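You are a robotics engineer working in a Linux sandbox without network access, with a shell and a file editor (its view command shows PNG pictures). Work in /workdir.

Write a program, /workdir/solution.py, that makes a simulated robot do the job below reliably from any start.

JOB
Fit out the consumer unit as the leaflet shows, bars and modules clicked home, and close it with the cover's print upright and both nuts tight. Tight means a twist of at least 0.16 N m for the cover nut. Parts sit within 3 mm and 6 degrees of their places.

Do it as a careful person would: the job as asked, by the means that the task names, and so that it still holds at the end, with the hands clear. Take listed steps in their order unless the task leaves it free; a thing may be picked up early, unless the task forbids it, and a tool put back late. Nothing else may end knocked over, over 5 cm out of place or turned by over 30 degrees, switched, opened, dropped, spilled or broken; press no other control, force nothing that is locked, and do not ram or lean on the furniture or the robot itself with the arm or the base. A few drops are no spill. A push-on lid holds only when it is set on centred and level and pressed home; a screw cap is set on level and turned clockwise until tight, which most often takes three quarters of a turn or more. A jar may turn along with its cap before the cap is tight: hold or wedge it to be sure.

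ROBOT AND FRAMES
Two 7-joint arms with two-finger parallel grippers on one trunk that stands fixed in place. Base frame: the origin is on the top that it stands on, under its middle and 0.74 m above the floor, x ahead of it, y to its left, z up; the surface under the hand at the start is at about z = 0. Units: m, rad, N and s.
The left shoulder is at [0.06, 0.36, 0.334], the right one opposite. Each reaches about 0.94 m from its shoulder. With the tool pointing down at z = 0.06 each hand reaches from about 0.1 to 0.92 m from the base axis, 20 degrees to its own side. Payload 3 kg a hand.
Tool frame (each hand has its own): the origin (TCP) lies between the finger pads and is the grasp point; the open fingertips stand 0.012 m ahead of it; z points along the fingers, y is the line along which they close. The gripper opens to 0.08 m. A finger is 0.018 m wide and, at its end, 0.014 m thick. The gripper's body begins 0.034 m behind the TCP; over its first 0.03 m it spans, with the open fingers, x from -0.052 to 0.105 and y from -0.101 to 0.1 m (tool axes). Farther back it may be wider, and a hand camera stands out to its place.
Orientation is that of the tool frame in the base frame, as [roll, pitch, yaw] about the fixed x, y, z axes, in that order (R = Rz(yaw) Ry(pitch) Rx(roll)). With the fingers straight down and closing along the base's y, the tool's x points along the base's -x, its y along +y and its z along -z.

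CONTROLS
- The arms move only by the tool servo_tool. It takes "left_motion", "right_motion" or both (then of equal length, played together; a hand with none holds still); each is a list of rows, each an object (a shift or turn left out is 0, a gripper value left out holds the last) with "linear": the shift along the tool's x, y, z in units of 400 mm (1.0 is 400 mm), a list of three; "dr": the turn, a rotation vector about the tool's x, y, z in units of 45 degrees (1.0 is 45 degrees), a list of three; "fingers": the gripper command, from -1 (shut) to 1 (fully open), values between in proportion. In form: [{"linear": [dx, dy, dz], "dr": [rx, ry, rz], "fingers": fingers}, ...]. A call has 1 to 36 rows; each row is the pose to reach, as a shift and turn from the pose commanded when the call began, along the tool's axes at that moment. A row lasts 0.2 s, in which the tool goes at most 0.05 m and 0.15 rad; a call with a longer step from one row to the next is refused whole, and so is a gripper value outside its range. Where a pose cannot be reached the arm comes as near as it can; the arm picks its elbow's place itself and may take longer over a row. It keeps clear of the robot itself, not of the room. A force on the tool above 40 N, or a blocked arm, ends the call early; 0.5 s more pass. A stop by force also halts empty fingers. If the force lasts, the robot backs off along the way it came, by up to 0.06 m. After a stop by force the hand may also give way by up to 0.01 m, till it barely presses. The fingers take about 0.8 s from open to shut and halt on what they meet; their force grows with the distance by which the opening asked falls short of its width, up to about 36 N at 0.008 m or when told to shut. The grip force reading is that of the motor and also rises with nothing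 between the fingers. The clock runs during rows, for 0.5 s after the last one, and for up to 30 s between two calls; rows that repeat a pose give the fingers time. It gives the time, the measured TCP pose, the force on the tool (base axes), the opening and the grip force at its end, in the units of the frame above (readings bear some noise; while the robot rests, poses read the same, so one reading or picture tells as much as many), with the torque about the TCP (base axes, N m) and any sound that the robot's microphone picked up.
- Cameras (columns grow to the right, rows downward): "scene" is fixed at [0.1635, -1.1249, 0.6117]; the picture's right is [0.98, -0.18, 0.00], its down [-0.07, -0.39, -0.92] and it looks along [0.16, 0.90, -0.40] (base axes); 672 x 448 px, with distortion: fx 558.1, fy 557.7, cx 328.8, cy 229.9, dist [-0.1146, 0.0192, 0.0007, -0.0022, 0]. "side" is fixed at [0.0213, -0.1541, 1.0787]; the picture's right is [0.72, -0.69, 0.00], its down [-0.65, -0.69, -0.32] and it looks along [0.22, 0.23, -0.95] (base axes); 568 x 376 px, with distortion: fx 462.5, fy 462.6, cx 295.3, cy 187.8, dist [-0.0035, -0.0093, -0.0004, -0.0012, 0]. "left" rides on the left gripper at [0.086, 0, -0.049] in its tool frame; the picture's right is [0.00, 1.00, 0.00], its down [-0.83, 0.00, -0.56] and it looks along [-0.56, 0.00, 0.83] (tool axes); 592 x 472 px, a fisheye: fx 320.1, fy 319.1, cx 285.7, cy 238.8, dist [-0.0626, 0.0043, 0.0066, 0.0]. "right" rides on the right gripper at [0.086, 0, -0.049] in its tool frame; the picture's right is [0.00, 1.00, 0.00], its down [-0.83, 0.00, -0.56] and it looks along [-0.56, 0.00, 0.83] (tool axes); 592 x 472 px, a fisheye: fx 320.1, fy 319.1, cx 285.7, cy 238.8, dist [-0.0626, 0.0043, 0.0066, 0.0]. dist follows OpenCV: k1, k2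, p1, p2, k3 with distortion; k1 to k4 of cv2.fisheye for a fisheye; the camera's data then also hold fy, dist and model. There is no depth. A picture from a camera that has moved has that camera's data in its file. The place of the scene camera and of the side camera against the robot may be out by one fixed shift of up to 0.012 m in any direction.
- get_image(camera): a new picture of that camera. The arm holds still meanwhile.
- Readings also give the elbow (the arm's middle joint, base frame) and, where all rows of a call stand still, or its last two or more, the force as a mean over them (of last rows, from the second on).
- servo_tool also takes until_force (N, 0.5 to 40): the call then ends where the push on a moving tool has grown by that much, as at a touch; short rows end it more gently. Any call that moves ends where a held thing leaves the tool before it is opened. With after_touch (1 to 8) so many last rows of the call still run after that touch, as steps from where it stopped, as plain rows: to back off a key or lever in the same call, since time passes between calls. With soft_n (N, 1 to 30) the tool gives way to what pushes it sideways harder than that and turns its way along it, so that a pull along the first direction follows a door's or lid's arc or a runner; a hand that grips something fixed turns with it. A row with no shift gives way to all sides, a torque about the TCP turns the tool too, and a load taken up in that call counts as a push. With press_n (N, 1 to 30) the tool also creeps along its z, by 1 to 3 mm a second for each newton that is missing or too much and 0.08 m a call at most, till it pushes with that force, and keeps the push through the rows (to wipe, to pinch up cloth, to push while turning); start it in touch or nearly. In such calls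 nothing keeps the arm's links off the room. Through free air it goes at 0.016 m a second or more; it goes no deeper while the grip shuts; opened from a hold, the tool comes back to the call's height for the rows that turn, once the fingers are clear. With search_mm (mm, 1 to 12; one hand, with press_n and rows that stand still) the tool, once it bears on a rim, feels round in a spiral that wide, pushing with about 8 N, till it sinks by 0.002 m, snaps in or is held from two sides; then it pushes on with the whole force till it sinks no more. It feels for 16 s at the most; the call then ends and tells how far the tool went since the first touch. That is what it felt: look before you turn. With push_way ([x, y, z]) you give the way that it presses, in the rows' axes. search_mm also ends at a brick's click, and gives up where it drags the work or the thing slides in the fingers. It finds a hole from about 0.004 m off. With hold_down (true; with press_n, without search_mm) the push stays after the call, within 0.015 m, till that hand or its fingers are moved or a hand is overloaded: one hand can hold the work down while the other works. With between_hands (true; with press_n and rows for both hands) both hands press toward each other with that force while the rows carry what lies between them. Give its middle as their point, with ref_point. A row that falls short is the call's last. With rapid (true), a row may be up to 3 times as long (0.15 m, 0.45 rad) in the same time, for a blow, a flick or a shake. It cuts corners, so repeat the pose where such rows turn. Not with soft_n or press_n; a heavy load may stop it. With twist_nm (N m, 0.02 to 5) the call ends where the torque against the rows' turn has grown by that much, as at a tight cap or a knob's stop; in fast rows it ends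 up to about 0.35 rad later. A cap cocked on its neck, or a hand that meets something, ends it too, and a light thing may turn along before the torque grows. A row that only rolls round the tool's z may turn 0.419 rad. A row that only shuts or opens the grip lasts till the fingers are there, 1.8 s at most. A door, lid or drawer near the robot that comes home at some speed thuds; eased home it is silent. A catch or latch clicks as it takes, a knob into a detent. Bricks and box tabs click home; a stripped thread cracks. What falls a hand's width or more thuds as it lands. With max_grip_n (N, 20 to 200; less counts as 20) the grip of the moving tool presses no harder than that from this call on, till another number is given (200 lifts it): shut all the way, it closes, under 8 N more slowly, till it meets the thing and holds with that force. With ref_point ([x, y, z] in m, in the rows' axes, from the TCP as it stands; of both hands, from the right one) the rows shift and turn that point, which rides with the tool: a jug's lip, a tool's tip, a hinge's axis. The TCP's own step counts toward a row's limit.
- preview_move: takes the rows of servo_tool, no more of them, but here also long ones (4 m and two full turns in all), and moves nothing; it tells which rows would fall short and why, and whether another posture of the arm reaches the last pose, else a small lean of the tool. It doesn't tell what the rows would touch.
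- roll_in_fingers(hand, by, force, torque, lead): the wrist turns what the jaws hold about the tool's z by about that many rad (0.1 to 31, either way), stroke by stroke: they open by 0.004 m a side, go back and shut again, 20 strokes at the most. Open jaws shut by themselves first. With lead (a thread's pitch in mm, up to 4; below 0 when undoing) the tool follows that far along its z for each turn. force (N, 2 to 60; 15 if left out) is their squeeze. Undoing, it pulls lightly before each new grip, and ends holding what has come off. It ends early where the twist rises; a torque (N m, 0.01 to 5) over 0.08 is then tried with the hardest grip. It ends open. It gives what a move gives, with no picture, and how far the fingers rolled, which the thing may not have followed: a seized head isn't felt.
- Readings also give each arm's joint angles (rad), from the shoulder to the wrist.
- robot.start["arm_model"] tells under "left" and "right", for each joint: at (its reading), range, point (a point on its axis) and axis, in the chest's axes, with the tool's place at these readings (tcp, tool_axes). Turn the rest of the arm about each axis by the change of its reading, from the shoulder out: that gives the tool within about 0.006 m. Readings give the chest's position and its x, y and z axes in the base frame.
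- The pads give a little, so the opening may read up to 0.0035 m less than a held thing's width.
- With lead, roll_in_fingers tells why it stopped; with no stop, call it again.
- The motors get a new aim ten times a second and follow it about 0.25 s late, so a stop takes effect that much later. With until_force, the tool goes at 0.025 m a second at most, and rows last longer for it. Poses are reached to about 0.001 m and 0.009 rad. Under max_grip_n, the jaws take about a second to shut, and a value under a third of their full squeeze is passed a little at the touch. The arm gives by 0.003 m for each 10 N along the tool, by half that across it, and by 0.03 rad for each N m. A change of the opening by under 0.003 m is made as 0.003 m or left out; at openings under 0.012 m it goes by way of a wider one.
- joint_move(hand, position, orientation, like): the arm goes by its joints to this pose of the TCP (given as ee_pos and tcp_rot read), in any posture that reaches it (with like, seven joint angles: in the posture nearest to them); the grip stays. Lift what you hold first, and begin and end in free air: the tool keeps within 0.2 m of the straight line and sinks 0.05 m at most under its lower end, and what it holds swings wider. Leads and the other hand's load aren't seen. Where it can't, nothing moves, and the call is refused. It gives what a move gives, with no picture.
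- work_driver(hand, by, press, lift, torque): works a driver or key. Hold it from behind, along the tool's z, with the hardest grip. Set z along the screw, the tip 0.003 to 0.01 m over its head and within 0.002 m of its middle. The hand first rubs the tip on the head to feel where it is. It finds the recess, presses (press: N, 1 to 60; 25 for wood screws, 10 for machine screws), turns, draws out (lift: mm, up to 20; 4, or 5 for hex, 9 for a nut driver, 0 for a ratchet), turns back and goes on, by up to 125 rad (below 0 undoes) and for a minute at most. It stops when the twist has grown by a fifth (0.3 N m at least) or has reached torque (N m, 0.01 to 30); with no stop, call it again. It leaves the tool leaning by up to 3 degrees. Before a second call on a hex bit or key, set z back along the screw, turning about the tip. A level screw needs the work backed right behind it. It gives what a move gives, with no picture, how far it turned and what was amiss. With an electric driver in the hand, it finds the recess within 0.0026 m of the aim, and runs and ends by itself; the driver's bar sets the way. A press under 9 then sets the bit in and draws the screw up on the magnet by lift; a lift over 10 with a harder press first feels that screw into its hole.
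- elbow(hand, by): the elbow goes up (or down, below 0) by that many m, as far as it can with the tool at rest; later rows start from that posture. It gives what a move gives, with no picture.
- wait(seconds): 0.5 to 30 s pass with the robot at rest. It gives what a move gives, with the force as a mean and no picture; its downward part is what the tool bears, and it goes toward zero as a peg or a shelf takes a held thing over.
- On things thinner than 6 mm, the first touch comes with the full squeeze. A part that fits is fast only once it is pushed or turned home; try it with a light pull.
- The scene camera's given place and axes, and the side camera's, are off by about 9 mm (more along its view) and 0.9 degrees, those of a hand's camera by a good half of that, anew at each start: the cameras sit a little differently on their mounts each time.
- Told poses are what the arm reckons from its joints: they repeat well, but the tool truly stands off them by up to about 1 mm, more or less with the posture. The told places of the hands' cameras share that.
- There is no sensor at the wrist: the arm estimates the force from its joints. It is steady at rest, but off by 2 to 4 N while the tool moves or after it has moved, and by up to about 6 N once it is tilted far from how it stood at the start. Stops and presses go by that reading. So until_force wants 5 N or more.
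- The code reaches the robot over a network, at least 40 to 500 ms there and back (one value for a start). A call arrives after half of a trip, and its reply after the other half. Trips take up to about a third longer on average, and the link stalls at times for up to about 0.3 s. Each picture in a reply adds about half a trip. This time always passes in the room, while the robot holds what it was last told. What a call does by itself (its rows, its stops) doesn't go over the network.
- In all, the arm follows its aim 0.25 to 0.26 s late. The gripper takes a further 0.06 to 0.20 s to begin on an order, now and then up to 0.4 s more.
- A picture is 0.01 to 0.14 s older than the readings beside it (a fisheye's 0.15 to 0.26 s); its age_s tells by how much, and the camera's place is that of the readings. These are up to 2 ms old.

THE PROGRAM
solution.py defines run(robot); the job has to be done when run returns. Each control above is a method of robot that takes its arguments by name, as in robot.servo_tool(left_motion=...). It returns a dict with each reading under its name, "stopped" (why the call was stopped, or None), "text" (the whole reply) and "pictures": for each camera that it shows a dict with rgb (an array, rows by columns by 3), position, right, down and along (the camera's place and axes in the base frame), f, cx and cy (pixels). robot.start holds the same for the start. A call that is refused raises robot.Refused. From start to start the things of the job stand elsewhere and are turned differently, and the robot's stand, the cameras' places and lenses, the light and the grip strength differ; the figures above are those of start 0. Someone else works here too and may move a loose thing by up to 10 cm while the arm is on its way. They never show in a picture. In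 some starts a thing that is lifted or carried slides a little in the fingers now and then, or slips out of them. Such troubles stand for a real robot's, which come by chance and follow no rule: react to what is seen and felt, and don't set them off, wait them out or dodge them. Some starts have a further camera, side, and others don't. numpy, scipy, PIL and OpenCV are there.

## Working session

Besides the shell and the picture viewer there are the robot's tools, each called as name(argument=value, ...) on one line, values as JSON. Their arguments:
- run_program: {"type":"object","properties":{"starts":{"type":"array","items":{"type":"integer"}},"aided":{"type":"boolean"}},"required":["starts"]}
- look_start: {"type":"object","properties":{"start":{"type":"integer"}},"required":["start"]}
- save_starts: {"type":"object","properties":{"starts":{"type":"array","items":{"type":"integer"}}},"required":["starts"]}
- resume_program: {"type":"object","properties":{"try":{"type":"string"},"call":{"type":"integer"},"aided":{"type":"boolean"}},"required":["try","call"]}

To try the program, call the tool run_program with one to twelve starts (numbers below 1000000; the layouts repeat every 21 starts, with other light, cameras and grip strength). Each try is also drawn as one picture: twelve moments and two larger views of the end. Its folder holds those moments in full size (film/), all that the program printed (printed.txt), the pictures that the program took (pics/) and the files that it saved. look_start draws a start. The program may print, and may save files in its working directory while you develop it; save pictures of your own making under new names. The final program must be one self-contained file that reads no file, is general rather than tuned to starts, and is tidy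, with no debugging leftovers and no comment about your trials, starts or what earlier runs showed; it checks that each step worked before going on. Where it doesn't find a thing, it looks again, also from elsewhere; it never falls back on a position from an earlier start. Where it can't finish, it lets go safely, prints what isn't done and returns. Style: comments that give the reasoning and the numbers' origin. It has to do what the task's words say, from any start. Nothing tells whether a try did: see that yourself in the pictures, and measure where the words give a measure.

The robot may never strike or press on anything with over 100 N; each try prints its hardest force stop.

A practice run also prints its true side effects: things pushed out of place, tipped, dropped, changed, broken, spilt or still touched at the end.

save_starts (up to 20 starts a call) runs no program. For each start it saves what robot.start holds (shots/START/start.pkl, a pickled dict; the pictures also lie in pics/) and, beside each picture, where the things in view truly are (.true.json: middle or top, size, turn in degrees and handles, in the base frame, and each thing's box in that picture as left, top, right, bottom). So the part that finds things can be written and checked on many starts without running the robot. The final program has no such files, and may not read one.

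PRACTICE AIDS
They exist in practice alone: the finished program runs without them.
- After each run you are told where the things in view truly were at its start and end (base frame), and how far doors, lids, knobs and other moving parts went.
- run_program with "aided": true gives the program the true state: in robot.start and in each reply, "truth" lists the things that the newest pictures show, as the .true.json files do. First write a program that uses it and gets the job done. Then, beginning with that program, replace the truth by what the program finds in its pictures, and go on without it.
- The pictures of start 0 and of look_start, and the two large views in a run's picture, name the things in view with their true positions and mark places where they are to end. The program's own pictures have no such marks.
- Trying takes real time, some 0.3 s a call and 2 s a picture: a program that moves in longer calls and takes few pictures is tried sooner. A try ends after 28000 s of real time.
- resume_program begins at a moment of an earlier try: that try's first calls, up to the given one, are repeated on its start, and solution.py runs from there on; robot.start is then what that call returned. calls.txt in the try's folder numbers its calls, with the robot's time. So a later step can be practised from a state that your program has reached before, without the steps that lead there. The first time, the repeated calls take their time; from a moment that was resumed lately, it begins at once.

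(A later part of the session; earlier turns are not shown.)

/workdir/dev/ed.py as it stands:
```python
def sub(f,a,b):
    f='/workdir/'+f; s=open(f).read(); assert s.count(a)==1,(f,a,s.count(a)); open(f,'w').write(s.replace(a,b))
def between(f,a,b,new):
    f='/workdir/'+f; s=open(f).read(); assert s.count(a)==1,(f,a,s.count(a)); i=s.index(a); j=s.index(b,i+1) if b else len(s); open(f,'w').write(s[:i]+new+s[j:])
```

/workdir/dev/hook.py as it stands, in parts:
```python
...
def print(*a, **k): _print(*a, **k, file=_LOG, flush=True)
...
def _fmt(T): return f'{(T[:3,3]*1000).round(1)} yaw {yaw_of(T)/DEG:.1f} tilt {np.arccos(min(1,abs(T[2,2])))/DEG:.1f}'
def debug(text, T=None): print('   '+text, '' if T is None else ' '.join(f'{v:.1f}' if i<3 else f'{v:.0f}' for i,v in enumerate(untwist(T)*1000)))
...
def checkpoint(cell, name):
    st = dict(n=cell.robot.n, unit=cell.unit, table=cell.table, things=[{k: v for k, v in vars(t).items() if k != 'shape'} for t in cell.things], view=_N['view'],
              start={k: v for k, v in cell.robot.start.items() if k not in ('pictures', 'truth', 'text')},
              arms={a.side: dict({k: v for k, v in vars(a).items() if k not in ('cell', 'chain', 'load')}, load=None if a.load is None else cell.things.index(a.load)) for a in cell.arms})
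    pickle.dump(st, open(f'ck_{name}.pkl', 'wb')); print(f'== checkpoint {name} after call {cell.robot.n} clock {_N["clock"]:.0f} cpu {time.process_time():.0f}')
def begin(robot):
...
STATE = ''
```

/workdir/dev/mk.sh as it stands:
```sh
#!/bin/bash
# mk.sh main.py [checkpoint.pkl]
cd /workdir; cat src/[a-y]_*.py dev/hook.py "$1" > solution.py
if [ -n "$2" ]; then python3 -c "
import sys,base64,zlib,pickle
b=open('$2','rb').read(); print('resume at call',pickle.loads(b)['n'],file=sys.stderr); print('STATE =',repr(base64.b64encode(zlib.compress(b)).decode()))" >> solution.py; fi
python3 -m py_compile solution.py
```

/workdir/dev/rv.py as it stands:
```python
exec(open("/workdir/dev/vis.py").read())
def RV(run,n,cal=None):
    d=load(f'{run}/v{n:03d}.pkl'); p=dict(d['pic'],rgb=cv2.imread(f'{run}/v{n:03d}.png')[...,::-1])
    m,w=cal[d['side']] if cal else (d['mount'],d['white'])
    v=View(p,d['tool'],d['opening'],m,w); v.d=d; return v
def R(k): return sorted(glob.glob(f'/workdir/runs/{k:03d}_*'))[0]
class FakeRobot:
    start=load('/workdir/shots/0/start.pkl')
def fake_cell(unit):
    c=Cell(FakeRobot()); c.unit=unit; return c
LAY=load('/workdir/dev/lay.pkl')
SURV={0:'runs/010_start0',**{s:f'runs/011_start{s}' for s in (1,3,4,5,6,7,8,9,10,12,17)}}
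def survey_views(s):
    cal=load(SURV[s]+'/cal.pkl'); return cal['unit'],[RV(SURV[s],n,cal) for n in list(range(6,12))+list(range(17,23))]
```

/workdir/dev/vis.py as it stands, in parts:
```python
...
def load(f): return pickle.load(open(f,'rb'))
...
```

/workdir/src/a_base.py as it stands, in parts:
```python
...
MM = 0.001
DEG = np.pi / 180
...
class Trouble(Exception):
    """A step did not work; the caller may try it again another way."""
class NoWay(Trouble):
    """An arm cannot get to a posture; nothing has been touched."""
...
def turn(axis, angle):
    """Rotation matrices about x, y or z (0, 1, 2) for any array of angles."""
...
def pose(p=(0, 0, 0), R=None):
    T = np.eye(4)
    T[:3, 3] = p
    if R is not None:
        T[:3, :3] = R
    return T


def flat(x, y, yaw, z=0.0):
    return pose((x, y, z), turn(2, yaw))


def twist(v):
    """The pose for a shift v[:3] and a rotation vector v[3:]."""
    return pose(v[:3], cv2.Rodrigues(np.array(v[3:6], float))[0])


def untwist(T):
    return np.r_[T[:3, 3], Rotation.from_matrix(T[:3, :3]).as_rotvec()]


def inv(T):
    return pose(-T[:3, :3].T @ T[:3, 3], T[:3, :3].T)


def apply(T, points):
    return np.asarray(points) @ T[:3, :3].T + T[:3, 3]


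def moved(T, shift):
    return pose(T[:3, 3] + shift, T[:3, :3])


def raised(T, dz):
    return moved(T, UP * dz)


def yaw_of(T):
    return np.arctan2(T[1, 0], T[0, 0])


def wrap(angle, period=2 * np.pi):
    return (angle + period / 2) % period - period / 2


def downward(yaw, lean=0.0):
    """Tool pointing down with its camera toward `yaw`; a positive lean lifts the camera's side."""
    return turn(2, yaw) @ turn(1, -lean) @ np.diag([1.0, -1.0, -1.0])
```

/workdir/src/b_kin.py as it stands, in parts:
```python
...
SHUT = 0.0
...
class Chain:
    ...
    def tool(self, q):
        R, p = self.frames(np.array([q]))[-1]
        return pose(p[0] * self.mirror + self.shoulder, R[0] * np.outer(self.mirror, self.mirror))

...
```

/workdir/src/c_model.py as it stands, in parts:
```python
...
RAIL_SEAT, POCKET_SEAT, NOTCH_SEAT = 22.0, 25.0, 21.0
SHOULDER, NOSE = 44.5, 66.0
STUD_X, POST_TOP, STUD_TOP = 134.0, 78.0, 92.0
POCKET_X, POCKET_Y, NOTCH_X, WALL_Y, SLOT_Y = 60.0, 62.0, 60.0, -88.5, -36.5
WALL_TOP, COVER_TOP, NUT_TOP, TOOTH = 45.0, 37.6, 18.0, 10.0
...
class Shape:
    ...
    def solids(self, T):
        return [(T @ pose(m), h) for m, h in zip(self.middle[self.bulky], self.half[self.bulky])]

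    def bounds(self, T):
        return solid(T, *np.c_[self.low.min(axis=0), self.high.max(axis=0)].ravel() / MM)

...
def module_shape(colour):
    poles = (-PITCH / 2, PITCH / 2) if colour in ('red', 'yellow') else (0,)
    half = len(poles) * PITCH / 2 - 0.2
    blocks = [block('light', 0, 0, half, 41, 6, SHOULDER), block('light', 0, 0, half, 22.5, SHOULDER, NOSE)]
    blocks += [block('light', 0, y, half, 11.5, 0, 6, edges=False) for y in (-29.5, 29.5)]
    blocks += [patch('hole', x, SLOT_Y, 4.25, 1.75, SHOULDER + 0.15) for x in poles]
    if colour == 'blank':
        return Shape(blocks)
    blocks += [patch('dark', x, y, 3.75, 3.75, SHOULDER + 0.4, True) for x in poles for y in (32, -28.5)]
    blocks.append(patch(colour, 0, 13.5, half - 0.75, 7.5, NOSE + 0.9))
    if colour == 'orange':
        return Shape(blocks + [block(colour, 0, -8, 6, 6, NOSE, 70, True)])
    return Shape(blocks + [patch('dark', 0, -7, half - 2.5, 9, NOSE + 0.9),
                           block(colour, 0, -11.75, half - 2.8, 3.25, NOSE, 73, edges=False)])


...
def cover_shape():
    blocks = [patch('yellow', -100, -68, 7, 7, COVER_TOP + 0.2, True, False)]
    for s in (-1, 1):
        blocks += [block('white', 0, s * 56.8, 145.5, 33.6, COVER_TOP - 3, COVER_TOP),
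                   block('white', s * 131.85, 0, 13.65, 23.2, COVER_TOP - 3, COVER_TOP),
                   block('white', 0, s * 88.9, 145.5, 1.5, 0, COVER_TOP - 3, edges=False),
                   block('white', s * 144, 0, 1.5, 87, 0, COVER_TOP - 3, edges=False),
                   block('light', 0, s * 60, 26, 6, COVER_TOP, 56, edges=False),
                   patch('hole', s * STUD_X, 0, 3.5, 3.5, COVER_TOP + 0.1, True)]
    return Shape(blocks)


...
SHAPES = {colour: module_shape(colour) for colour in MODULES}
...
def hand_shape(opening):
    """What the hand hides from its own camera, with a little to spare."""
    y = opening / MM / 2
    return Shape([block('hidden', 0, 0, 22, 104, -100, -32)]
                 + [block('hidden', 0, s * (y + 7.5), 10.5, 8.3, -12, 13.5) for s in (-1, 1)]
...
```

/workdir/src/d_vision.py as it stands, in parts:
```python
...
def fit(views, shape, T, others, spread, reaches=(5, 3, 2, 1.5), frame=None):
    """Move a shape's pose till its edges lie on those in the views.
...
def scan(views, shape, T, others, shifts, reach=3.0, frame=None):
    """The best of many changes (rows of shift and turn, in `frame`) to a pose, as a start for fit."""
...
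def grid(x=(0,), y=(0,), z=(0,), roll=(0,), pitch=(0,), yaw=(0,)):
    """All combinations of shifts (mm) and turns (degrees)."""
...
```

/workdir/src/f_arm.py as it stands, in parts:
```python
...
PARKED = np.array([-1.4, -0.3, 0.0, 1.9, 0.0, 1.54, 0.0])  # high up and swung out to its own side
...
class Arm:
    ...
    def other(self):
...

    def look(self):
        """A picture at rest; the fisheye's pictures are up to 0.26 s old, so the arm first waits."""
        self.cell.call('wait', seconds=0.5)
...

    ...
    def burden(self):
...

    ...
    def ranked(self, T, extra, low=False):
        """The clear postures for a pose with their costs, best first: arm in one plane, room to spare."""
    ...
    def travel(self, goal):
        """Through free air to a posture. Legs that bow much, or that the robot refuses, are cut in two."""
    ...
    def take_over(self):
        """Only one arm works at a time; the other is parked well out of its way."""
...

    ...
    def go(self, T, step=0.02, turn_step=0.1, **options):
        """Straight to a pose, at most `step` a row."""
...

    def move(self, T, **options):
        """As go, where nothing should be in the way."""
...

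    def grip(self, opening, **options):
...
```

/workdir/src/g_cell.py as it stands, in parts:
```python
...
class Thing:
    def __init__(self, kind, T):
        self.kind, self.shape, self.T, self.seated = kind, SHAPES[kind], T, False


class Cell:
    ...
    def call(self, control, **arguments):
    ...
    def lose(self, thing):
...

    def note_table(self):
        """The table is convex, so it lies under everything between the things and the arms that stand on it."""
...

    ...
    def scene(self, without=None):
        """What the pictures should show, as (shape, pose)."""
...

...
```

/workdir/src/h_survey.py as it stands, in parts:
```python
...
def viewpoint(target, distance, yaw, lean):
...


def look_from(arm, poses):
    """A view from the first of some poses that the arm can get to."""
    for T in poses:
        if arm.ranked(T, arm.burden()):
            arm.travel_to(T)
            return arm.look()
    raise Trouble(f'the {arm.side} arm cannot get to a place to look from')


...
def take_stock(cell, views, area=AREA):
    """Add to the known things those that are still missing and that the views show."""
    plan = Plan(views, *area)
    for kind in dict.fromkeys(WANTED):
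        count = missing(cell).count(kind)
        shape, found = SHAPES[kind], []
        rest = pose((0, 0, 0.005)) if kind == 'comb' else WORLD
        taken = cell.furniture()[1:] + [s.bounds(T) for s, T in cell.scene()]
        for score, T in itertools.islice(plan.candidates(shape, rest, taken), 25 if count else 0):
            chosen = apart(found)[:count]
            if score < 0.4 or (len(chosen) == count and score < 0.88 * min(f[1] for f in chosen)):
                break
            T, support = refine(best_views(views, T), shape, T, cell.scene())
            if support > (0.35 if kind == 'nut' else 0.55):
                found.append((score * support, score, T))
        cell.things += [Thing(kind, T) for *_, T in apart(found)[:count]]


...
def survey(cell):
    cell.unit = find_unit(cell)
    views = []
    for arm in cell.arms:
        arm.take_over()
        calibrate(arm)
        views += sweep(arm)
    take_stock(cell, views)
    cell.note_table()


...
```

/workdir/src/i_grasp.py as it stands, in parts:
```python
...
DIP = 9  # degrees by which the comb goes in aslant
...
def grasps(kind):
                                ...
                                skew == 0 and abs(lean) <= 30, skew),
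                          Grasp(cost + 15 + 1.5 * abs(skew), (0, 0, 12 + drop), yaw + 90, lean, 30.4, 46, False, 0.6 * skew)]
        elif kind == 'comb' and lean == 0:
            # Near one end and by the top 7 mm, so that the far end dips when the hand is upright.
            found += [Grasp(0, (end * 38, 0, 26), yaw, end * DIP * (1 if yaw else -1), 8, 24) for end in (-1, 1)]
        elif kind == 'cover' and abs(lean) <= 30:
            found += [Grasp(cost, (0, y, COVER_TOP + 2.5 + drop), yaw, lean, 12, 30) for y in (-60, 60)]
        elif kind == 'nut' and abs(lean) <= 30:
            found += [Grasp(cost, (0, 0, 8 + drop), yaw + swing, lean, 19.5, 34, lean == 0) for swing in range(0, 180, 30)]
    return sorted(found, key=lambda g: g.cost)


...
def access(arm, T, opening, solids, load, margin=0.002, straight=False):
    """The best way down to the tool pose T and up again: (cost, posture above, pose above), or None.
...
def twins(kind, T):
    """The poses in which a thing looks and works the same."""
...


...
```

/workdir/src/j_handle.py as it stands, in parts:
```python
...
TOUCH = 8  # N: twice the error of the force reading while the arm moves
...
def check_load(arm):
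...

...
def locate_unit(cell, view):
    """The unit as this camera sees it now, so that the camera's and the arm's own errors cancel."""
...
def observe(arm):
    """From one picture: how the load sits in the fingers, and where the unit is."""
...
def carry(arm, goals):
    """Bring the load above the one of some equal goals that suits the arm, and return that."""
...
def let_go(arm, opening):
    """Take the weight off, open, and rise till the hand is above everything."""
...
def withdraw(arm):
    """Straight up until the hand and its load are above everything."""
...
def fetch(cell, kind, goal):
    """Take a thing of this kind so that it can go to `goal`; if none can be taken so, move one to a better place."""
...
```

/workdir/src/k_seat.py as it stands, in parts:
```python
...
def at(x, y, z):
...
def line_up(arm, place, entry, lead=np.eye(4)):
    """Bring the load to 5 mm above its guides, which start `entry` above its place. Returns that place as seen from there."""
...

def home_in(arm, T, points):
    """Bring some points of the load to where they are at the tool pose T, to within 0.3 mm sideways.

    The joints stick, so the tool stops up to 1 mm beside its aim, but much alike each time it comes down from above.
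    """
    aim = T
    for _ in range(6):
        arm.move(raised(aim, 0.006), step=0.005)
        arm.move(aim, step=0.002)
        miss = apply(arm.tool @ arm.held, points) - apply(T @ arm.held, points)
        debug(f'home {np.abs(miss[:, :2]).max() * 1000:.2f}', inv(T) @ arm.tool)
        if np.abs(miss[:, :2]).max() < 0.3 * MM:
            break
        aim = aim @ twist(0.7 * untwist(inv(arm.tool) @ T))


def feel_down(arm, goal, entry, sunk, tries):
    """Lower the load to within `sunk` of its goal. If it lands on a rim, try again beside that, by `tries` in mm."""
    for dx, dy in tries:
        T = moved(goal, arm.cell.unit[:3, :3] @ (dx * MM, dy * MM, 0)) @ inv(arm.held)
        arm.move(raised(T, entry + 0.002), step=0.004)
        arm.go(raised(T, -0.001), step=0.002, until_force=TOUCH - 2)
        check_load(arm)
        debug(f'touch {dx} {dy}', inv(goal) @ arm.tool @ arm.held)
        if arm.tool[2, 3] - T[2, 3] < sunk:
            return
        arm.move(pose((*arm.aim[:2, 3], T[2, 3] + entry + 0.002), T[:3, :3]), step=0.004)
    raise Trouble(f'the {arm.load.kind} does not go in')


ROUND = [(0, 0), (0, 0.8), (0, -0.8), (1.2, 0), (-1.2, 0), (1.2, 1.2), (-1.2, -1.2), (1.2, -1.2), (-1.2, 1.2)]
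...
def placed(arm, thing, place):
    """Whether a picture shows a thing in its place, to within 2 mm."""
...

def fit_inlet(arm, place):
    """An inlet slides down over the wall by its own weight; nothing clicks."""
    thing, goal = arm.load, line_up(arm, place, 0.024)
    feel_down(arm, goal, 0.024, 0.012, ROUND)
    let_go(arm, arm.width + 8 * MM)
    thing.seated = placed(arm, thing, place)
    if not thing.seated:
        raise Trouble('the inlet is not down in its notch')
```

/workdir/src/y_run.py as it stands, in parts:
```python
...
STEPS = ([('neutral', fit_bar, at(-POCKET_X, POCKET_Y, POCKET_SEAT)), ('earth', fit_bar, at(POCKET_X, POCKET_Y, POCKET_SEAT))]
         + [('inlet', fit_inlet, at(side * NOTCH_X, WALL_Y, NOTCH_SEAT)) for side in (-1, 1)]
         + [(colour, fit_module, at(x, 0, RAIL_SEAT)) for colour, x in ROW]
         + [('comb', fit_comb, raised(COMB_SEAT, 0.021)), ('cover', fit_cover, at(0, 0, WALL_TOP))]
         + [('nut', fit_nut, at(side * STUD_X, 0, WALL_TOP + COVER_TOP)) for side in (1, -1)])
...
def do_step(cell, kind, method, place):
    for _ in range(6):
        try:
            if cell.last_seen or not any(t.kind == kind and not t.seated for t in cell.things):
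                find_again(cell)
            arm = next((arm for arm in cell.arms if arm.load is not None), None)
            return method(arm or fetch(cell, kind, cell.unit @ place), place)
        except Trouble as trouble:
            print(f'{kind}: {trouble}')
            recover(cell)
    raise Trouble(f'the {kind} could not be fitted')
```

```bash
cd /workdir; cat > src/l_close.py <<'E'


# ---------------------------------------------------------------- comb, cover and nuts

COMB_SEAT = at(0, SLOT_Y, RAIL_SEAT + SHOULDER - TOOTH)
TIGHT = 0.16  # N m, from the job


def watch(arm, target):
    """Bring the other arm's camera in front of the unit, to see a place in it from the side. False if there is no room."""
    front = yaw_of(arm.cell.unit) - 90 * DEG
    try:
        look_from(arm.other, (viewpoint(target, distance, front + swing * DEG, lean * DEG)
                              for distance in (0.2, 0.24, 0.28) for lean in (-15, 0, -30) for swing in (0, 25, -25, 45, -45)))
    except NoWay:
        return False
    return True


def pivoted(arm):
    """Whether the load has turned between the pads, as the other arm's camera sees it. If so, that is noted."""
    thing, view, T = arm.load, arm.other.look(), arm.tool @ arm.held
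    others = arm.cell.scene(without=thing) + [(hand_shape(arm.opening), arm.tool)]
    T = scan([view], thing.shape, T, others, grid(x=(-1, 0, 1), z=(-1, 0, 1), pitch=np.arange(-7, 7.1, 0.5)), 2, arm.tool)
    T, support = fit([view], thing.shape, T, others, [0.001] * 3 + [0.003, 0.02, 0.003], (3, 2, 1.5), arm.tool)
    angle = untwist(inv(arm.tool) @ T @ inv(arm.held))[4]
    debug(f'pivot {support:.2f}', inv(arm.tool) @ T @ inv(arm.held))
    if support < 0.5 or abs(angle) < 1.5 * DEG:
        return False
    arm.held = pose(R=turn(1, angle)) @ arm.held
    return True


def dip_comb(arm, hover):
    """A finger does not fit between the comb and the modules' noses, so the comb cannot be held till it is in.
    Held aslant, its far tooth reaches 6 mm into its slot. That guides the other teeth as the comb drops."""
    cell = arm.cell
    hover = inv(cell.unit) @ carry(arm, twins('comb', cell.unit @ hover))
    above = arm.aim
    arm.move(moved(above, -0.095 * cell.unit[:3, 1]))  # grey on grey does not show, so it is measured over the wood
    observe(arm)
    arm.move(above)
    arm.move(raised(cell.unit @ hover @ inv(arm.held), 0.012), step=0.015)
    unit = locate_unit(cell, arm.look())
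    end = np.sign(inv(arm.held)[0, 3])
    far = at(-54 * end, 0, 0)
    watched = watch(arm, apply(unit @ hover @ far, (0.02 * end, 0, -0.01)))
    for dx, dy in ROUND:
        # Swinging down about the slot's rim draws the tooth's tip 0.5 mm outward.
        goal = unit @ at(dx, dy, 0) @ hover @ at(0.5 * end, 0, 0) @ far @ pose(R=turn(1, -end * DIP * DEG)) @ inv(far)
        tips = apply(inv(unit) @ goal @ inv(arm.held), [(-0.009, 0, 0.012), (0.009, 0, 0.012)])[:, 2].min()
        goal = home_in(arm, raised(goal, (RAIL_SEAT + NOSE + 1) * MM - tips), 0.009, far[None, :3, 3])
        blocked = arm.go(goal @ inv(arm.held), step=0.0015, until_force=TOUCH)
        check_load(arm)
        if not (watched and pivoted(arm)) and not blocked:
            return
        arm.move(raised(arm.aim, 0.012), step=0.004)
    raise Trouble('the comb does not find its slots')


def fingertips_on(arm, T):
    """Set the open fingertips down on something at the tool pose T in the unit. Returns how much too high they stay."""
    cell, opening = arm.cell, 0.06
    arm.grip(opening)
    ways = [(access(arm, cell.unit @ P, opening, cell.solids(), np.zeros((1, 4)), -0.002, True), P) for P in (T, T @ flat(0, 0, np.pi))]
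    if not any(way for way, _ in ways):
        raise NoWay(f'the {arm.side} hand cannot get there')
    way, T = min((w for w in ways if w[0]), key=lambda w: w[0][0])
    arm.travel(way[1])
    T = locate_unit(cell, arm.look()) @ T
    arm.move(raised(T, 0.025), step=0.015)
    arm.go(raised(T, -0.004), step=0.002, until_force=TOUCH - 2)
    return T


def fit_comb(arm, hover):
    cell, comb = arm.cell, arm.load
    dip_comb(arm, hover)
    let_go(arm, 0.013)
    comb.T = cell.unit @ COMB_SEAT
    debug('comb placed', None); placed(arm.other, comb, COMB_SEAT)
    arm.take_over()
    T = fingertips_on(arm, COMB_SEAT @ pose((0, 0.003, 0.033), downward(90 * DEG)))
    debug('touch', inv(T) @ arm.tool)
    if arm.tool[2, 3] > T[2, 3] + 2 * MM:
        arm.go(arm.aim, press_n=12, search_mm=3)
        debug('searched', inv(T) @ arm.tool)
    comb.seated = abs(arm.tool[2, 3] - T[2, 3]) < 2 * MM
    arm.go(arm.tool)
    withdraw(arm)
    if not comb.seated:
        cell.lose(comb)
        raise Trouble('the comb is not down in its slots')


def fit_cover(arm, place):
    """The window leaves 0.7 mm round the modules' noses, the holes 1 mm round the studs."""
    cover, goal = arm.load, line_up(arm, place, 0.016)
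    goal = home_in(arm, goal, 0.015, [(side * STUD_X * MM, 0, COVER_TOP * MM) for side in (-1, 1)])
    feel_down(arm, goal, 0.013, 0.003, ROUND[cover.tries % len(ROUND):][:1])
    let_go(arm, 0.024)
    confirm(arm, cover, place)


def twist_home(arm):
    """A stroke with the hardest grip, in which the pads slip once the nut is tight. Returns the twist that it bore."""
    start = arm.aim
    arm.move(start @ flat(0, 0, -0.8), turn_step=0.3)
    idle, twists = arm.torque[2], []
    arm.grip(SHUT)
    for angle in np.linspace(-0.7, 0, 8):
        arm.go(start @ flat(0, 0, angle), turn_step=0.05)
        twists.append(arm.torque[2])
    arm.go(arm.tool)
    arm.grip(0.03)
    debug(f'twist {idle:.2f} {arm.torque[2]:.2f} {np.round(twists, 2)}')
    return np.mean(twists[2:]) - (idle + arm.torque[2]) / 2


def fit_nut(arm, place):
    """The stud's top 3.5 mm lead the nut in; its thread then takes about six turns of 1 mm."""
    cell, nut = arm.cell, arm.load
    goal = home_in(arm, raised(line_up(arm, place, 0.014), 0.006), 0.006, np.zeros((1, 3)))
    feel_down(arm, goal, 0.004, 0.0018, ROUND)
    # The fingers sweep all round the stud, so their tips stay above the modules' levers.
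    hub = np.r_[arm.tool[:2, 3], (goal @ inv(place))[2, 3] - 0.006 + (RAIL_SEAT + LEVER + 2.5 + 12) * MM]
    arm.load, nut.T = None, cell.unit @ place
    for turns in range(12):
        rolled = cell.call('roll_in_fingers', hand=arm.side, by=6.3, lead=1, torque=0.2)['fingers rolled']
        debug(f'rolled {rolled} {_fmt(arm.tool)} {arm.opening}')
        arm.aim = arm.tool
        arm.move(pose(hub, downward(yaw_of(arm.tool))))
        if rolled < 6 and turns > 2 and twist_home(arm) > TIGHT:
            withdraw(arm)
            return confirm(arm, nut, place)
    cell.lose(nut)
    raise Trouble('the nut does not get tight')
E
cat > /tmp/e.py <<'E'
exec(open('dev/ed.py').read())
between('src/k_seat.py','def home_in(','def feel_down(','''def home_in(arm, goal, height, points):
    """Bring some points of the load `height` above where they are at its goal, to within 0.3 mm sideways.

    The joints stick, so the tool stops up to 1 mm beside its aim, but much alike each time it comes down from above.
    Returns the goal to aim at.
    """
    aim = goal
    for _ in range(6):
        arm.move(raised(aim, height + 0.006) @ inv(arm.held), step=0.005)
        arm.move(raised(aim, height) @ inv(arm.held), step=0.002)
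        reached = raised(arm.tool @ arm.held, -height)
        debug('home', inv(goal) @ reached)
        if np.abs(apply(reached, points) - apply(goal, points))[:, :2].max() < 0.3 * MM:
            break
        aim = aim @ twist(0.7 * untwist(inv(reached) @ goal))
    return aim


''')
sub('src/k_seat.py','''def fit_inlet(arm, place):''','''def confirm(arm, thing, place):
    thing.seated = placed(arm, thing, place)
    if not thing.seated:
        arm.cell.lose(thing)
        raise Trouble(f'the {thing.kind} is not down in its place')


def fit_inlet(arm, place):''')
sub('src/k_seat.py','''    thing.seated = placed(arm, thing, place)
    if not thing.seated:
        raise Trouble('the inlet is not down in its notch')
''','''    confirm(arm, thing, place)
''')
sub('src/c_model.py','SHOULDER, NOSE = 44.5, 66.0','SHOULDER, NOSE, LEVER = 44.5, 66.0, 73.0')
sub('src/c_model.py','NOSE, 73, edges=False','NOSE, LEVER, edges=False')
sub('src/c_model.py',"COVER_TOP, 56, edges=False)","COVER_TOP, 56)")
sub('src/g_cell.py','''        self.kind, self.shape, self.T, self.seated = kind, SHAPES[kind], T, False
''','''        self.kind, self.shape, self.T = kind, SHAPES[kind], T
        self.seated, self.tries = kind == 'holder', 0
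''')
sub('src/h_survey.py',"raise Trouble(f'the {arm.side} arm cannot get to a place to look from')","raise NoWay(f'the {arm.side} arm cannot get to a place to look from')")
sub('src/h_survey.py',"[s.bounds(T) for s, T in cell.scene()]","[s.bounds(T) for s, T in cell.scene() if s is not SHAPES['holder']]")
sub('src/h_survey.py','''    take_stock(cell, views)
    cell.note_table()''','''    take_stock(cell, views)
    cell.things += [Thing('holder', t.T) for t in cell.things if t.kind == 'comb']
    cell.note_table()''')
sub('src/i_grasp.py',"(0, 0, 8 + drop), yaw + swing","(0, 0, 10.5 + drop), yaw + swing")
sub('src/y_run.py','''            return method(arm or fetch(cell, kind, cell.unit @ place), place)
''','''            arm = arm or fetch(cell, kind, cell.unit @ place)
            try:
                return method(arm, place)
            finally:
                if arm.load is not None:
                    arm.load.tries += 1
''')
E
python3 /tmp/e.py; cat dev/ed.py; cat > dev/m2.py <<'E'
FIRST, LAST = 0, 99
def run(robot):
    global VERBOSE
    cell = begin(robot)
    try:
        if not STATE:
            survey(cell); checkpoint(cell, 'survey')
        elif not any(t.kind == 'holder' for t in cell.things):
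            cell.things += [Thing('holder', t.T) for t in cell.things if t.kind == 'comb']
        VERBOSE = True
        for i, step in list(enumerate(STEPS))[sum(t.seated and t.kind != 'holder' for t in cell.things):LAST]:
            print('STEP', i, step[0])
            do_step(cell, *step)
            checkpoint(cell, i)
        _print('done')
    except Trouble as t:
        _print('gave up', t)
E
dev/mk.sh dev/m2.py runs/023_start1/ck_14.pkl
```

```text
def sub(f,a,b):
    f='/workdir/'+f; s=open(f).read(); assert s.count(a)==1,(f,a,s.count(a)); open(f,'w').write(s.replace(a,b))
def between(f,a,b,new):
    f='/workdir/'+f; s=open(f).read(); assert s.count(a)==1,(f,a,s.count(a)); i=s.index(a); j=s.index(b,i+1) if b else len(s); open(f,'w').write(s[:i]+new+s[j:])resume at call 663
```

resume_program(try="023_start1", call=663, aided=true)

```text
start 1: the program ran to its end; ended at 2090 s after 396 calls; force stops 0; side effects: none; picture: runs/029_start1/film.png
truly, at the start (base frame, m): cable inlet middle [0.179, 0.039, 0.012], turned -79.0 degrees; cable inlet middle [0.204, -0.055, 0.012], turned -119.0 degrees; comb busbar middle [0.485, -0.22, 0.015], turned -90.0 degrees; consumer unit cover middle [0.379, 0.387, 0.028], turned -88.0 degrees; neutral bar middle [0.17, 0.242, 0.011], turned -56.0 degrees; earth bar middle [0.221, 0.338, 0.011], turned -115.0 degrees; red main switch middle [0.393, -0.284, 0.037], turned -80.0 degrees; yellow trip switch middle [0.396, -0.162, 0.037], turned -87.0 degrees; purple marked breaker middle [0.22, -0.301, 0.037], turned -81.0 degrees; blue marked breaker middle [0.184, -0.128, 0.037], turned -83.0 degrees; blue marked breaker middle [0.239, -0.354, 0.037], turned -84.0 degrees; black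 marked breaker middle [0.183, -0.242, 0.037], turned -92.0 degrees; green marked breaker middle [0.364, -0.444, 0.037], turned -91.0 degrees; green marked breaker middle [0.297, -0.143, 0.037], turned -117.0 degrees; stair timer module middle [0.385, -0.207, 0.035], turned -93.0 degrees; blank module middle [0.368, -0.344, 0.033], turned -98.0 degrees
truly, at the end (base frame, m): cable inlet middle [0.272, -0.01, 0.033], turned -90.0 degrees; cable inlet middle [0.272, 0.11, 0.033], turned 89.0 degrees; comb busbar middle [0.324, 0.049, 0.067], turned 90.0 degrees; consumer unit cover middle [0.36, 0.05, 0.073], turned -90.0 degrees; neutral bar middle [0.422, 0.11, 0.036], turned -90.0 degrees; earth bar middle [0.422, -0.01, 0.036], turned -90.0 degrees; red main switch middle [0.36, 0.149, 0.059], turned -90.0 degrees; yellow trip switch middle [0.36, 0.113, 0.059], turned -90.0 degrees; purple marked breaker middle [0.36, 0.086, 0.059], turned -90.0 degrees; blue marked breaker middle [0.36, 0.068, 0.059], turned -90.0 degrees; blue marked breaker middle [0.36, 0.05, 0.059], turned -90.0 degrees; black marked breaker middle [0.36, 0.032, 0.059], turned -90.0 degrees; green marked breaker middle [0.36, -0.004, 0.059], turned -90.0 degrees; green marked breaker middle [0.36, 0.014, 0.059], turned -90.0 degrees; stair timer module middle [0.36, -0.022, 0.057], turned -90.0 degrees; blank module middle [0.36, -0.04, 0.055], turned -90.0 degrees
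gave up the nut could not be fitted
```

```bash
cd /workdir; cat runs/029_*/log.txt | cut -c1-160
```

```text
STEP 15 comb
   choice ('right', 3) cost 20 q [-0.4  0.1  0.6  2.6  0.2  0.4  1.6] [ 484.  -258.4   30.9] yaw 89.9 tilt 9.0 
   v76   sight comb 1.00 -0.5 1.0 -0.0 0 -0 2
   v77   held comb 1.00 0.0 0.4 -0.0 -1 0 2
   slid comb 0.98 -0.1 0.4 -0.6 -1 2 2
   unit 0.90 0.3 0.1 -0.2 3 -0 -0
   v78   unit 0.81 0.1 -0.4 -0.2 0 1 -0
   home 0.5 -0.7 0.2 -1 -2 0
   home -0.6 -0.2 -0.3 -1 -2 0
   home 0.7 -0.3 -0.2 -1 -2 0
   home -0.4 0.0 -0.3 -1 -1 0
   home -0.5 0.6 0.1 6 8 -1
   home 0.5 -0.3 0.3 -3 -3 0
   comb placed 
   v79   unit 0.00 0.0 0.0 0.0 0 0 0
   placed 0.00 0.0 0.0 0.0 0 0 0
   v80   unit 0.86 -0.3 0.0 -0.1 3 0 0
   [1001] servo r 326.5 51.0 89.9 F 0 -1 0 w60.2  touch
   touch -0.7 0.5 -0.6 -0 3 -6
== checkpoint 15 after call 708 clock 1003 cpu 9
STEP 16 cover
   choice ('left', 3) cost 14 q [-0.1 -0.1  0.   2.8  0.   0.5 -1.6] [439.  389.1  52.5] yaw 92.4 tilt 0.0 
   v81   sight cover 0.88 0.7 0.0 0.3 -2 1 -1
   v82   held cover 0.75 0.0 -0.0 -0.1 1 2 0
   slid cover 0.77 2.7 -0.0 -0.3 0 -1 1
   unit 0.94 -0.1 0.4 0.5 -3 1 1
   v83   held cover 0.83 -0.0 0.1 -0.1 0 -1 1
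   slid cover 0.84 1.5 0.3 -0.6 -1 -1 2
   unit 0.91 0.2 0.4 0.3 -1 1 1
   home 0.0 0.2 0.3 -1 -0 -4
   home 0.0 0.3 0.1 -1 -0 -2
   home 0.4 -0.2 -0.2 2 -0 7
   home -0.3 -0.0 -0.5 -1 -1 -4
   home 0.0 0.5 0.7 -1 -2 -4
   home 0.2 0.4 0.4 2 -2 5
   touch 0 0 0.7 0.2 1.2 -1 -4 3
   v84   unit 0.99 -0.1 0.4 -0.2 -0 1 0
   placed 0.87 1.0 -0.5 -0.4 -3 -6 -0
== checkpoint 16 after call 750 clock 1063 cpu 19
STEP 17 nut
   choice ('right', 3) cost 9 q [ 0.1  0.1  0.   2.7  0.   0.4 -0. ] [ 477.3 -326.9   22.5] yaw -173.0 tilt 0.0 
   v85   sight nut 0.93 0.7 1.0 0.0 -0 -0 -0
   v86   held nut 0.84 -0.1 0.0 -0.1 -0 -0 -0
   slid nut 0.96 -1.5 0.3 0.4 -0 -3 -0
   unit 0.85 -0.0 -0.0 -0.0 0 0 0
   v87   held nut 0.91 -0.1 0.0 -0.1 -0 -0 -0
   slid nut 0.92 -0.0 0.1 0.2 -0 -59 -0
   unit 0.83 0.1 -0.1 0.4 0 0 0
   home 0.3 -0.5 0.2 4 1 -3
   home -0.0 -0.3 -0.2 4 1 -3
   [1112] servo r 359.2 -83.7 110.9 F 0 0 0 w18.7  touch
   touch 0 0 0.5 -0.7 -0.1 7 1 -5
   rolled 6.301 [359.9 -83.2 109.9] yaw -151.8 tilt 0.1 0.0309 
   rolled 6.301 [360.  -83.1 109.3] yaw -153.1 tilt 0.1 0.0309 
   rolled 6.301 [360.  -82.9 108.2] yaw -154.3 tilt 0.3 0.0309 
   rolled 6.301 [360.  -83.1 109.4] yaw -155.4 tilt 0.2 0.0299 
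   rolled 6.301 [360.  -82.9 108.9] yaw -157.1 tilt 0.2 0.0299 
   rolled 6.301 [359.8 -83.1 107.8] yaw -158.1 tilt 0.3 0.0299 
   rolled 6.301 [360.2 -82.8 109.1] yaw -159.0 tilt 0.1 0.0299 
   rolled 6.301 [360.  -83.1 108.4] yaw -159.7 tilt 0.4 0.0309 
   [1382] roll_ r 359.8 -83.3 108.4 F 0 0 1 w30.6  the twist at the wrist rose to the torque asked for
   rolled 5.62 [359.8 -83.3 108.4] yaw -126.6 tilt 0.5 0.0306 
   twist -0.04 -0.01 [0.12 0.19 0.15 0.22 0.26 0.23 0.06 0.1 ] 
   v88   unit 0.80 0.1 -0.2 -0.0 0 0 -0
   placed 0.92 -0.8 0.1 0.9 1 0 0
== checkpoint 17 after call 811 clock 1398 cpu 31
STEP 18 nut
   choice ('right', 7) cost 11 q [ 0.1  0.3 -0.   2.3 -0.   0.5  0.2] [ 585.6 -307.5   22.5] yaw 174.0 tilt 0.0 
   v89   sight nut 0.94 -2.0 -0.3 0.0 0 -0 -105
   v90   held nut 0.85 -0.2 -0.0 -0.3 0 -0 -0
   slid nut 0.98 -1.5 0.3 0.2 -0 -2 -0
   unit 1.00 -0.1 -0.5 -0.3 0 -0 -0
   v91   held nut 0.93 -0.1 0.1 -0.2 -0 -0 -0
   slid nut 0.91 0.0 0.1 0.2 -0 -64 -0
   unit 0.96 0.0 -0.5 -0.1 0 0 -0
   home 0.6 0.0 0.4 -1 -1 1
   home -0.0 0.1 0.4 -3 -2 1
   [1433] servo r 360.1 182.9 110.1 F 0 0 1 w18.7  touch
   touch 0 0 0.7 -1.2 -0.2 -3 -0 1
   rolled 6.301 [359.9 183.1 109.5] yaw -121.2 tilt 0.3 0.0309 
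   rolled 6.301 [359.5 182.6 107.7] yaw -122.5 tilt 0.7 0.0309 
   rolled 6.301 [359.7 182.5 109.5] yaw -123.7 tilt 0.6 0.0309 
   rolled 6.301 [359.6 182.6 107.3] yaw -124.7 tilt 0.4 0.0309 
   rolled 6.301 [359.8 182.9 108.1] yaw -126.2 tilt 0.6 0.0296 
   rolled 6.301 [359.7 183.  107.4] yaw -127.2 tilt 0.4 0.0299 
   rolled 6.301 [359.6 183.  108.5] yaw -128.6 tilt 0.4 0.0299 
   rolled 6.283 [359.6 183.6 108. ] yaw 111.4 tilt 0.2 0.0299 
   rolled 6.283 [360.  182.4 108.7] yaw 111.4 tilt 0.3 0.0299 
   rolled 6.301 [360.5 182.7 107.6] yaw -9.0 tilt 0.6 0.0299 
   rolled 6.301 [359.9 182.9 108.5] yaw -10.3 tilt 0.7 0.0299 
   rolled 6.301 [359.6 182.7 107.9] yaw -130.5 tilt 0.3 0.0299 
nut: the nut does not get tight
   v92   v93   v94   v95   v96   v97   v98   v99   v100   v101   v102   v103   v104nut: the right arm cannot get to a place to look from
   v105   v106   v107   v108   v109   v110   v111   v112   v113   v114nut: the right arm cannot get to a place to look from
   v115   v116   v117   v118   v119   v120   v121   v122   v123   v124nut: the right arm cannot get to a place to look from
   v125   v126   v127   v128   v129   v130   v131   v132   v133   v134nut: the right arm cannot get to a place to look from
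   v135   v136   v137   v138   v139   v140   v141   v142   v143   v144nut: the right arm cannot get to a place to look from
```

```bash
cd /workdir; python3 -c "
import pickle,glob
for n in (87,88,91,92,93,94):
  d=pickle.load(open(f'runs/029_start1/v{n:03d}.pkl','rb'))
  print(n,[(t['centre'],t['yaw'],t['tilt'],t['foot_top_z']) for t in d['truth'] if 'nut' in t['name']])
"; grep -n roll runs/029_start1/calls.txt | awk '{print $1,$2}' | tr '\n' ' '; cat dev/sheet.py | head -20; python3 - <<'E'
import sys; sys.path.insert(0,'/workdir/dev')
from sheet import sheet
import cv2
ims=[cv2.imread(f'/workdir/runs/029_start1/v{n:03d}.png') for n in (88,91,92,93)]
import numpy as np
cv2.imwrite('/workdir/view/a.png',np.vstack([np.hstack(ims[:2]),np.hstack(ims[2:])]))
E
```

```text
87 []
88 []
91 []
92 []
93 []
94 []
779:779 1138.7 781:781 1166.9 783:783 1195.5 785:785 1223.6 787:787 1251.8 789:789 1280.5 791:791 1312.4 793:793 1344.3 795:795 1382.4 838:838 1461.5 840:840 1489.9 842:842 1519.6 844:844 1548.1 846:846 1577.2 848:848 1605.7 850:850 1639.8 852:852 1675.1 854:854 1707.8 856:856 1759.2 858:858 1795.9 860:860 1830.6 import cv2, numpy as np, sys, glob
def sheet(files, out, cols=3, scale=1.0, labels=None):
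    ims=[]
    for i,f in enumerate(files):
        im=cv2.imread(f) if isinstance(f,str) else f.copy()
        if im is None: im=np.zeros((100,100,3),np.uint8)
        if scale!=1: im=cv2.resize(im,None,fx=scale,fy=scale,interpolation=cv2.INTER_CUBIC if scale>1 else cv2.INTER_AREA)
        lab=labels[i] if labels else (f if isinstance(f,str) else '')
        cv2.putText(im,str(lab)[-40:],(3,14),0,0.45,(0,0,255),1)
        ims.append(im)
    h=max(i.shape[0] for i in ims); w=max(i.shape[1] for i in ims)
    rows=(len(ims)+cols-1)//cols
    S=np.zeros((rows*h,cols*w,3),np.uint8)
    for k,im in enumerate(ims):
        r,c=divmod(k,cols); S[r*h:r*h+im.shape[0],c*w:c*w+im.shape[1]]=im
    cv2.imwrite(out,S)
if __name__=='__main__':
    sheet(sys.argv[4:],sys.argv[1],int(sys.argv[2]),float(sys.argv[3]))
```

View /workdir/view/a.png

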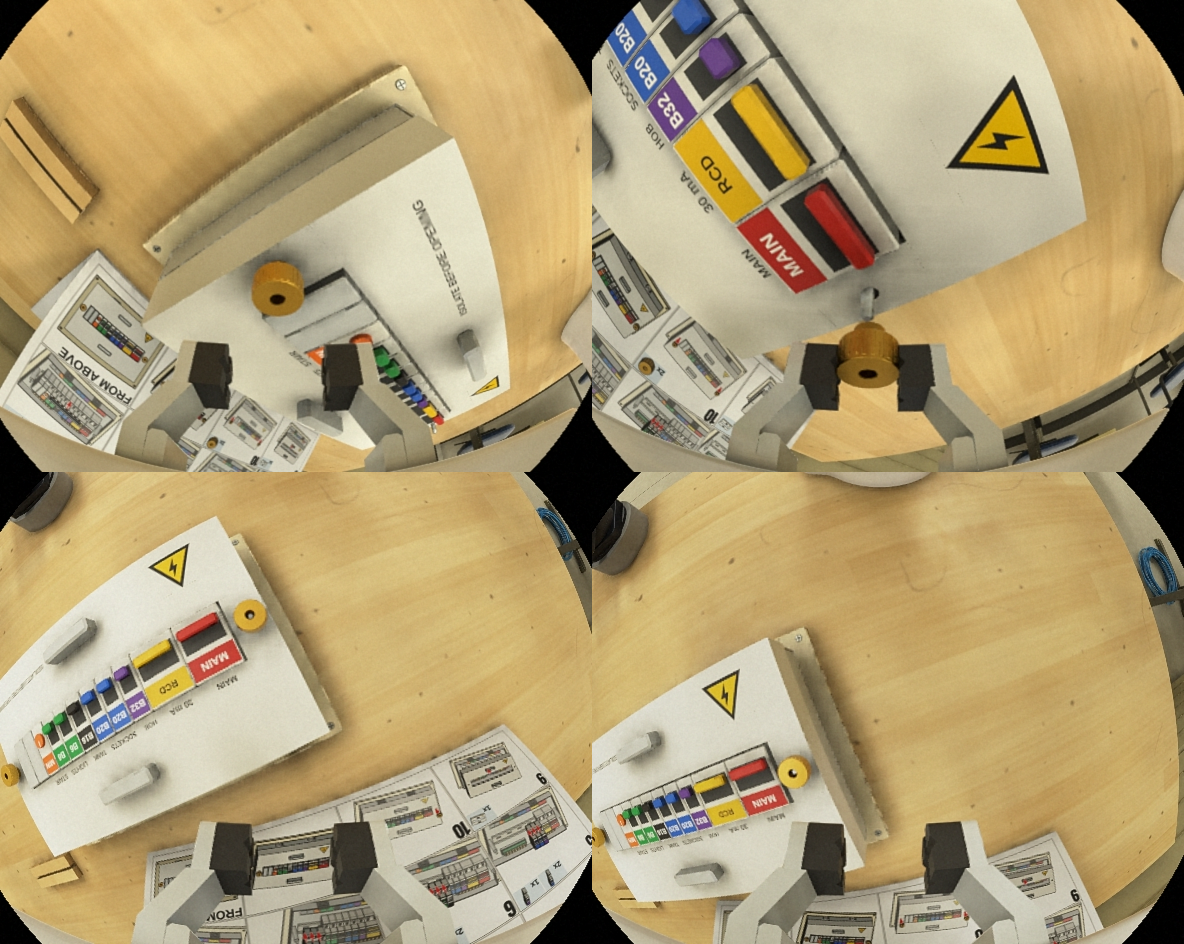

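```bash
cd /workdir; cat > dev/m3.py <<'E'
def run(robot):
    global VERBOSE
    cell = begin(robot); VERBOSE = 0; a = cell.right
    cell.call('wait', seconds=0.5); a.aim = a.tool; hub = a.tool[:2, 3]
    yaws = [yaw_of(cell.unit) + (-15 + k * 180) * DEG for k in (0, 1)]
    yaw = min(yaws, key=lambda y: abs(wrap(y - yaw_of(a.tool))))
    for z in (0.1095, 0.1025, 0.1095, 0.1025, 0.1025):
        a.move(pose((*hub, 0.1095), downward(yaw + 30 * DEG)), turn_step=0.3)
        a.move(pose((*hub, z), downward(yaw + 30 * DEG))); idle = a.torque[2]; tw = []
        a.grip(SHUT); T0 = a.aim; g = cell.call('wait', seconds=0.5)['right_grip_force']
        for ang in np.linspace(0.1, 1.0, 16):
            a.go(T0 @ flat(0, 0, ang), turn_step=0.05); tw.append(a.torque[2])
        a.go(a.tool); a.grip(0.03)
        print(z, g, f'idle {idle:.2f} {a.torque[2]:.2f} mean {np.mean(tw[2:]):.3f}', np.round(tw, 2), a.q[6])
        a.move(raised(a.aim, 0.1095 - z))
    withdraw(a)
E
dev/mk.sh dev/m3.py runs/029_start1/ck_17.pkl; cat > dev/t40.py <<'E'
exec(open('/workdir/dev/rv.py').read())
d=load(R(29)+'/v078.pkl'); c=fake_cell(d['unit']); c.things=[Thing(k,T) for k,T,s in d['things']]
a=c.right; a.q=d['q']; a.tool=d['tool']; a.load=[t for t in c.things if t.kind=='comb'][0]; a.held=d['load'][1]; c.left.q=PARKED
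print(a.tool[:3,3], (a.tool@a.held)[:3,3], inv(a.held)[0,3])
for tx in (-34,0,34):
  target=apply(c.unit,(tx*MM,-0.0365,0.07))
  for dist in (0.2,0.24,0.28,0.34):
    print(tx,dist,[(lean,sw) for lean in (-30,-15,0,15) for sw in (-75,-60,-45,-25,0,25,45,60,75) if c.left.ranked(viewpoint(target,dist,np.pi+sw*DEG,lean*DEG),c.left.burden())])
E
python3 dev/t40.py
```

```text
[0.3238 0.088  0.1156] [0.3234 0.0499 0.0897] 0.03801908767688852
-34 0.2 []
-34 0.24 [(-30, -60)]
-34 0.28 [(-30, -75), (-30, -60), (-30, -25)]
-34 0.34 []
0 0.2 []
0 0.24 []
0 0.28 [(-30, -75), (-30, -60), (-30, -45)]
0 0.34 [(-30, -75), (-30, -25)]
34 0.2 []
34 0.24 []
34 0.28 []
34 0.34 [(-30, -75), (-30, -45)]resume at call 811
```

resume_program(try="029_start1", call=861, aided=true)

```text
start 1: the program ran to its end; ended at 1950 s after 117 calls; force stops 0; side effects: none; picture: runs/030_start1/film.png
truly, at the start (base frame, m): cable inlet middle [0.179, 0.039, 0.012], turned -79.0 degrees; cable inlet middle [0.204, -0.055, 0.012], turned -119.0 degrees; comb busbar middle [0.485, -0.22, 0.015], turned -90.0 degrees; consumer unit cover middle [0.379, 0.387, 0.028], turned -88.0 degrees; neutral bar middle [0.17, 0.242, 0.011], turned -56.0 degrees; earth bar middle [0.221, 0.338, 0.011], turned -115.0 degrees; red main switch middle [0.393, -0.284, 0.037], turned -80.0 degrees; yellow trip switch middle [0.396, -0.162, 0.037], turned -87.0 degrees; purple marked breaker middle [0.22, -0.301, 0.037], turned -81.0 degrees; blue marked breaker middle [0.184, -0.128, 0.037], turned -83.0 degrees; blue marked breaker middle [0.239, -0.354, 0.037], turned -84.0 degrees; black marked breaker middle [0.183, -0.242, 0.037], turned -92.0 degrees; green marked breaker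 middle [0.364, -0.444, 0.037], turned -91.0 degrees; green marked breaker middle [0.297, -0.143, 0.037], turned -117.0 degrees; stair timer module middle [0.385, -0.207, 0.035], turned -93.0 degrees; blank module middle [0.368, -0.344, 0.033], turned -98.0 degrees
truly, at the end (base frame, m): cable inlet middle [0.272, -0.01, 0.033], turned -90.0 degrees; cable inlet middle [0.272, 0.11, 0.033], turned 89.0 degrees; comb busbar middle [0.324, 0.049, 0.067], turned 90.0 degrees; consumer unit cover middle [0.36, 0.05, 0.073], turned -90.0 degrees; neutral bar middle [0.422, 0.11, 0.036], turned -90.0 degrees; earth bar middle [0.422, -0.01, 0.036], turned -90.0 degrees; red main switch middle [0.36, 0.149, 0.059], turned -90.0 degrees; yellow trip switch middle [0.36, 0.113, 0.059], turned -90.0 degrees; purple marked breaker middle [0.36, 0.086, 0.059], turned -90.0 degrees; blue marked breaker middle [0.36, 0.068, 0.059], turned -90.0 degrees; blue marked breaker middle [0.36, 0.05, 0.059], turned -90.0 degrees; black marked breaker middle [0.36, 0.032, 0.059], turned -90.0 degrees; green marked breaker middle [0.36, -0.004, 0.059], turned -90.0 degrees; green marked breaker middle [0.36, 0.014, 0.059], turned -90.0 degrees; stair timer module middle [0.36, -0.022, 0.057], turned -90.0 degrees; blank module middle [0.36, -0.04, 0.055], turned -90.0 degrees
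```

```bash
cd /workdir; cat runs/030_*/log.txt | cut -c1-200
```

```text
0.1095 44.9 idle 0.04 0.04 mean 0.207 [0.21 0.14 0.17 0.26 0.31 0.14 0.27 0.27 0.13 0.06 0.01 0.17 0.33 0.24 0.39 0.15] 0.347
0.1025 45.1 idle 0.06 -0.02 mean 0.220 [0.13 0.16 0.17 0.24 0.18 0.35 0.24 0.36 0.19 0.1  0.07 0.07 0.23 0.25 0.41 0.22] 0.344
0.1095 44.8 idle -0.04 0.02 mean 0.176 [0.14 0.22 0.01 0.07 0.13 0.17 0.28 0.19 0.32 0.2  0.02 0.14 0.17 0.23 0.26 0.28] 0.354
0.1025 45.1 idle 0.07 0.00 mean 0.217 [0.19 0.23 0.17 0.1  0.02 0.07 0.2  0.34 0.42 0.39 0.38 0.25 0.18 0.14 0.16 0.22] 0.353
0.1025 45.5 idle 0.06 -0.06 mean 0.159 [ 0.3   0.32  0.18  0.1   0.04  0.05  0.12  0.32  0.46  0.21  0.23  0.16  0.19  0.12 -0.03  0.07] 0.363
```

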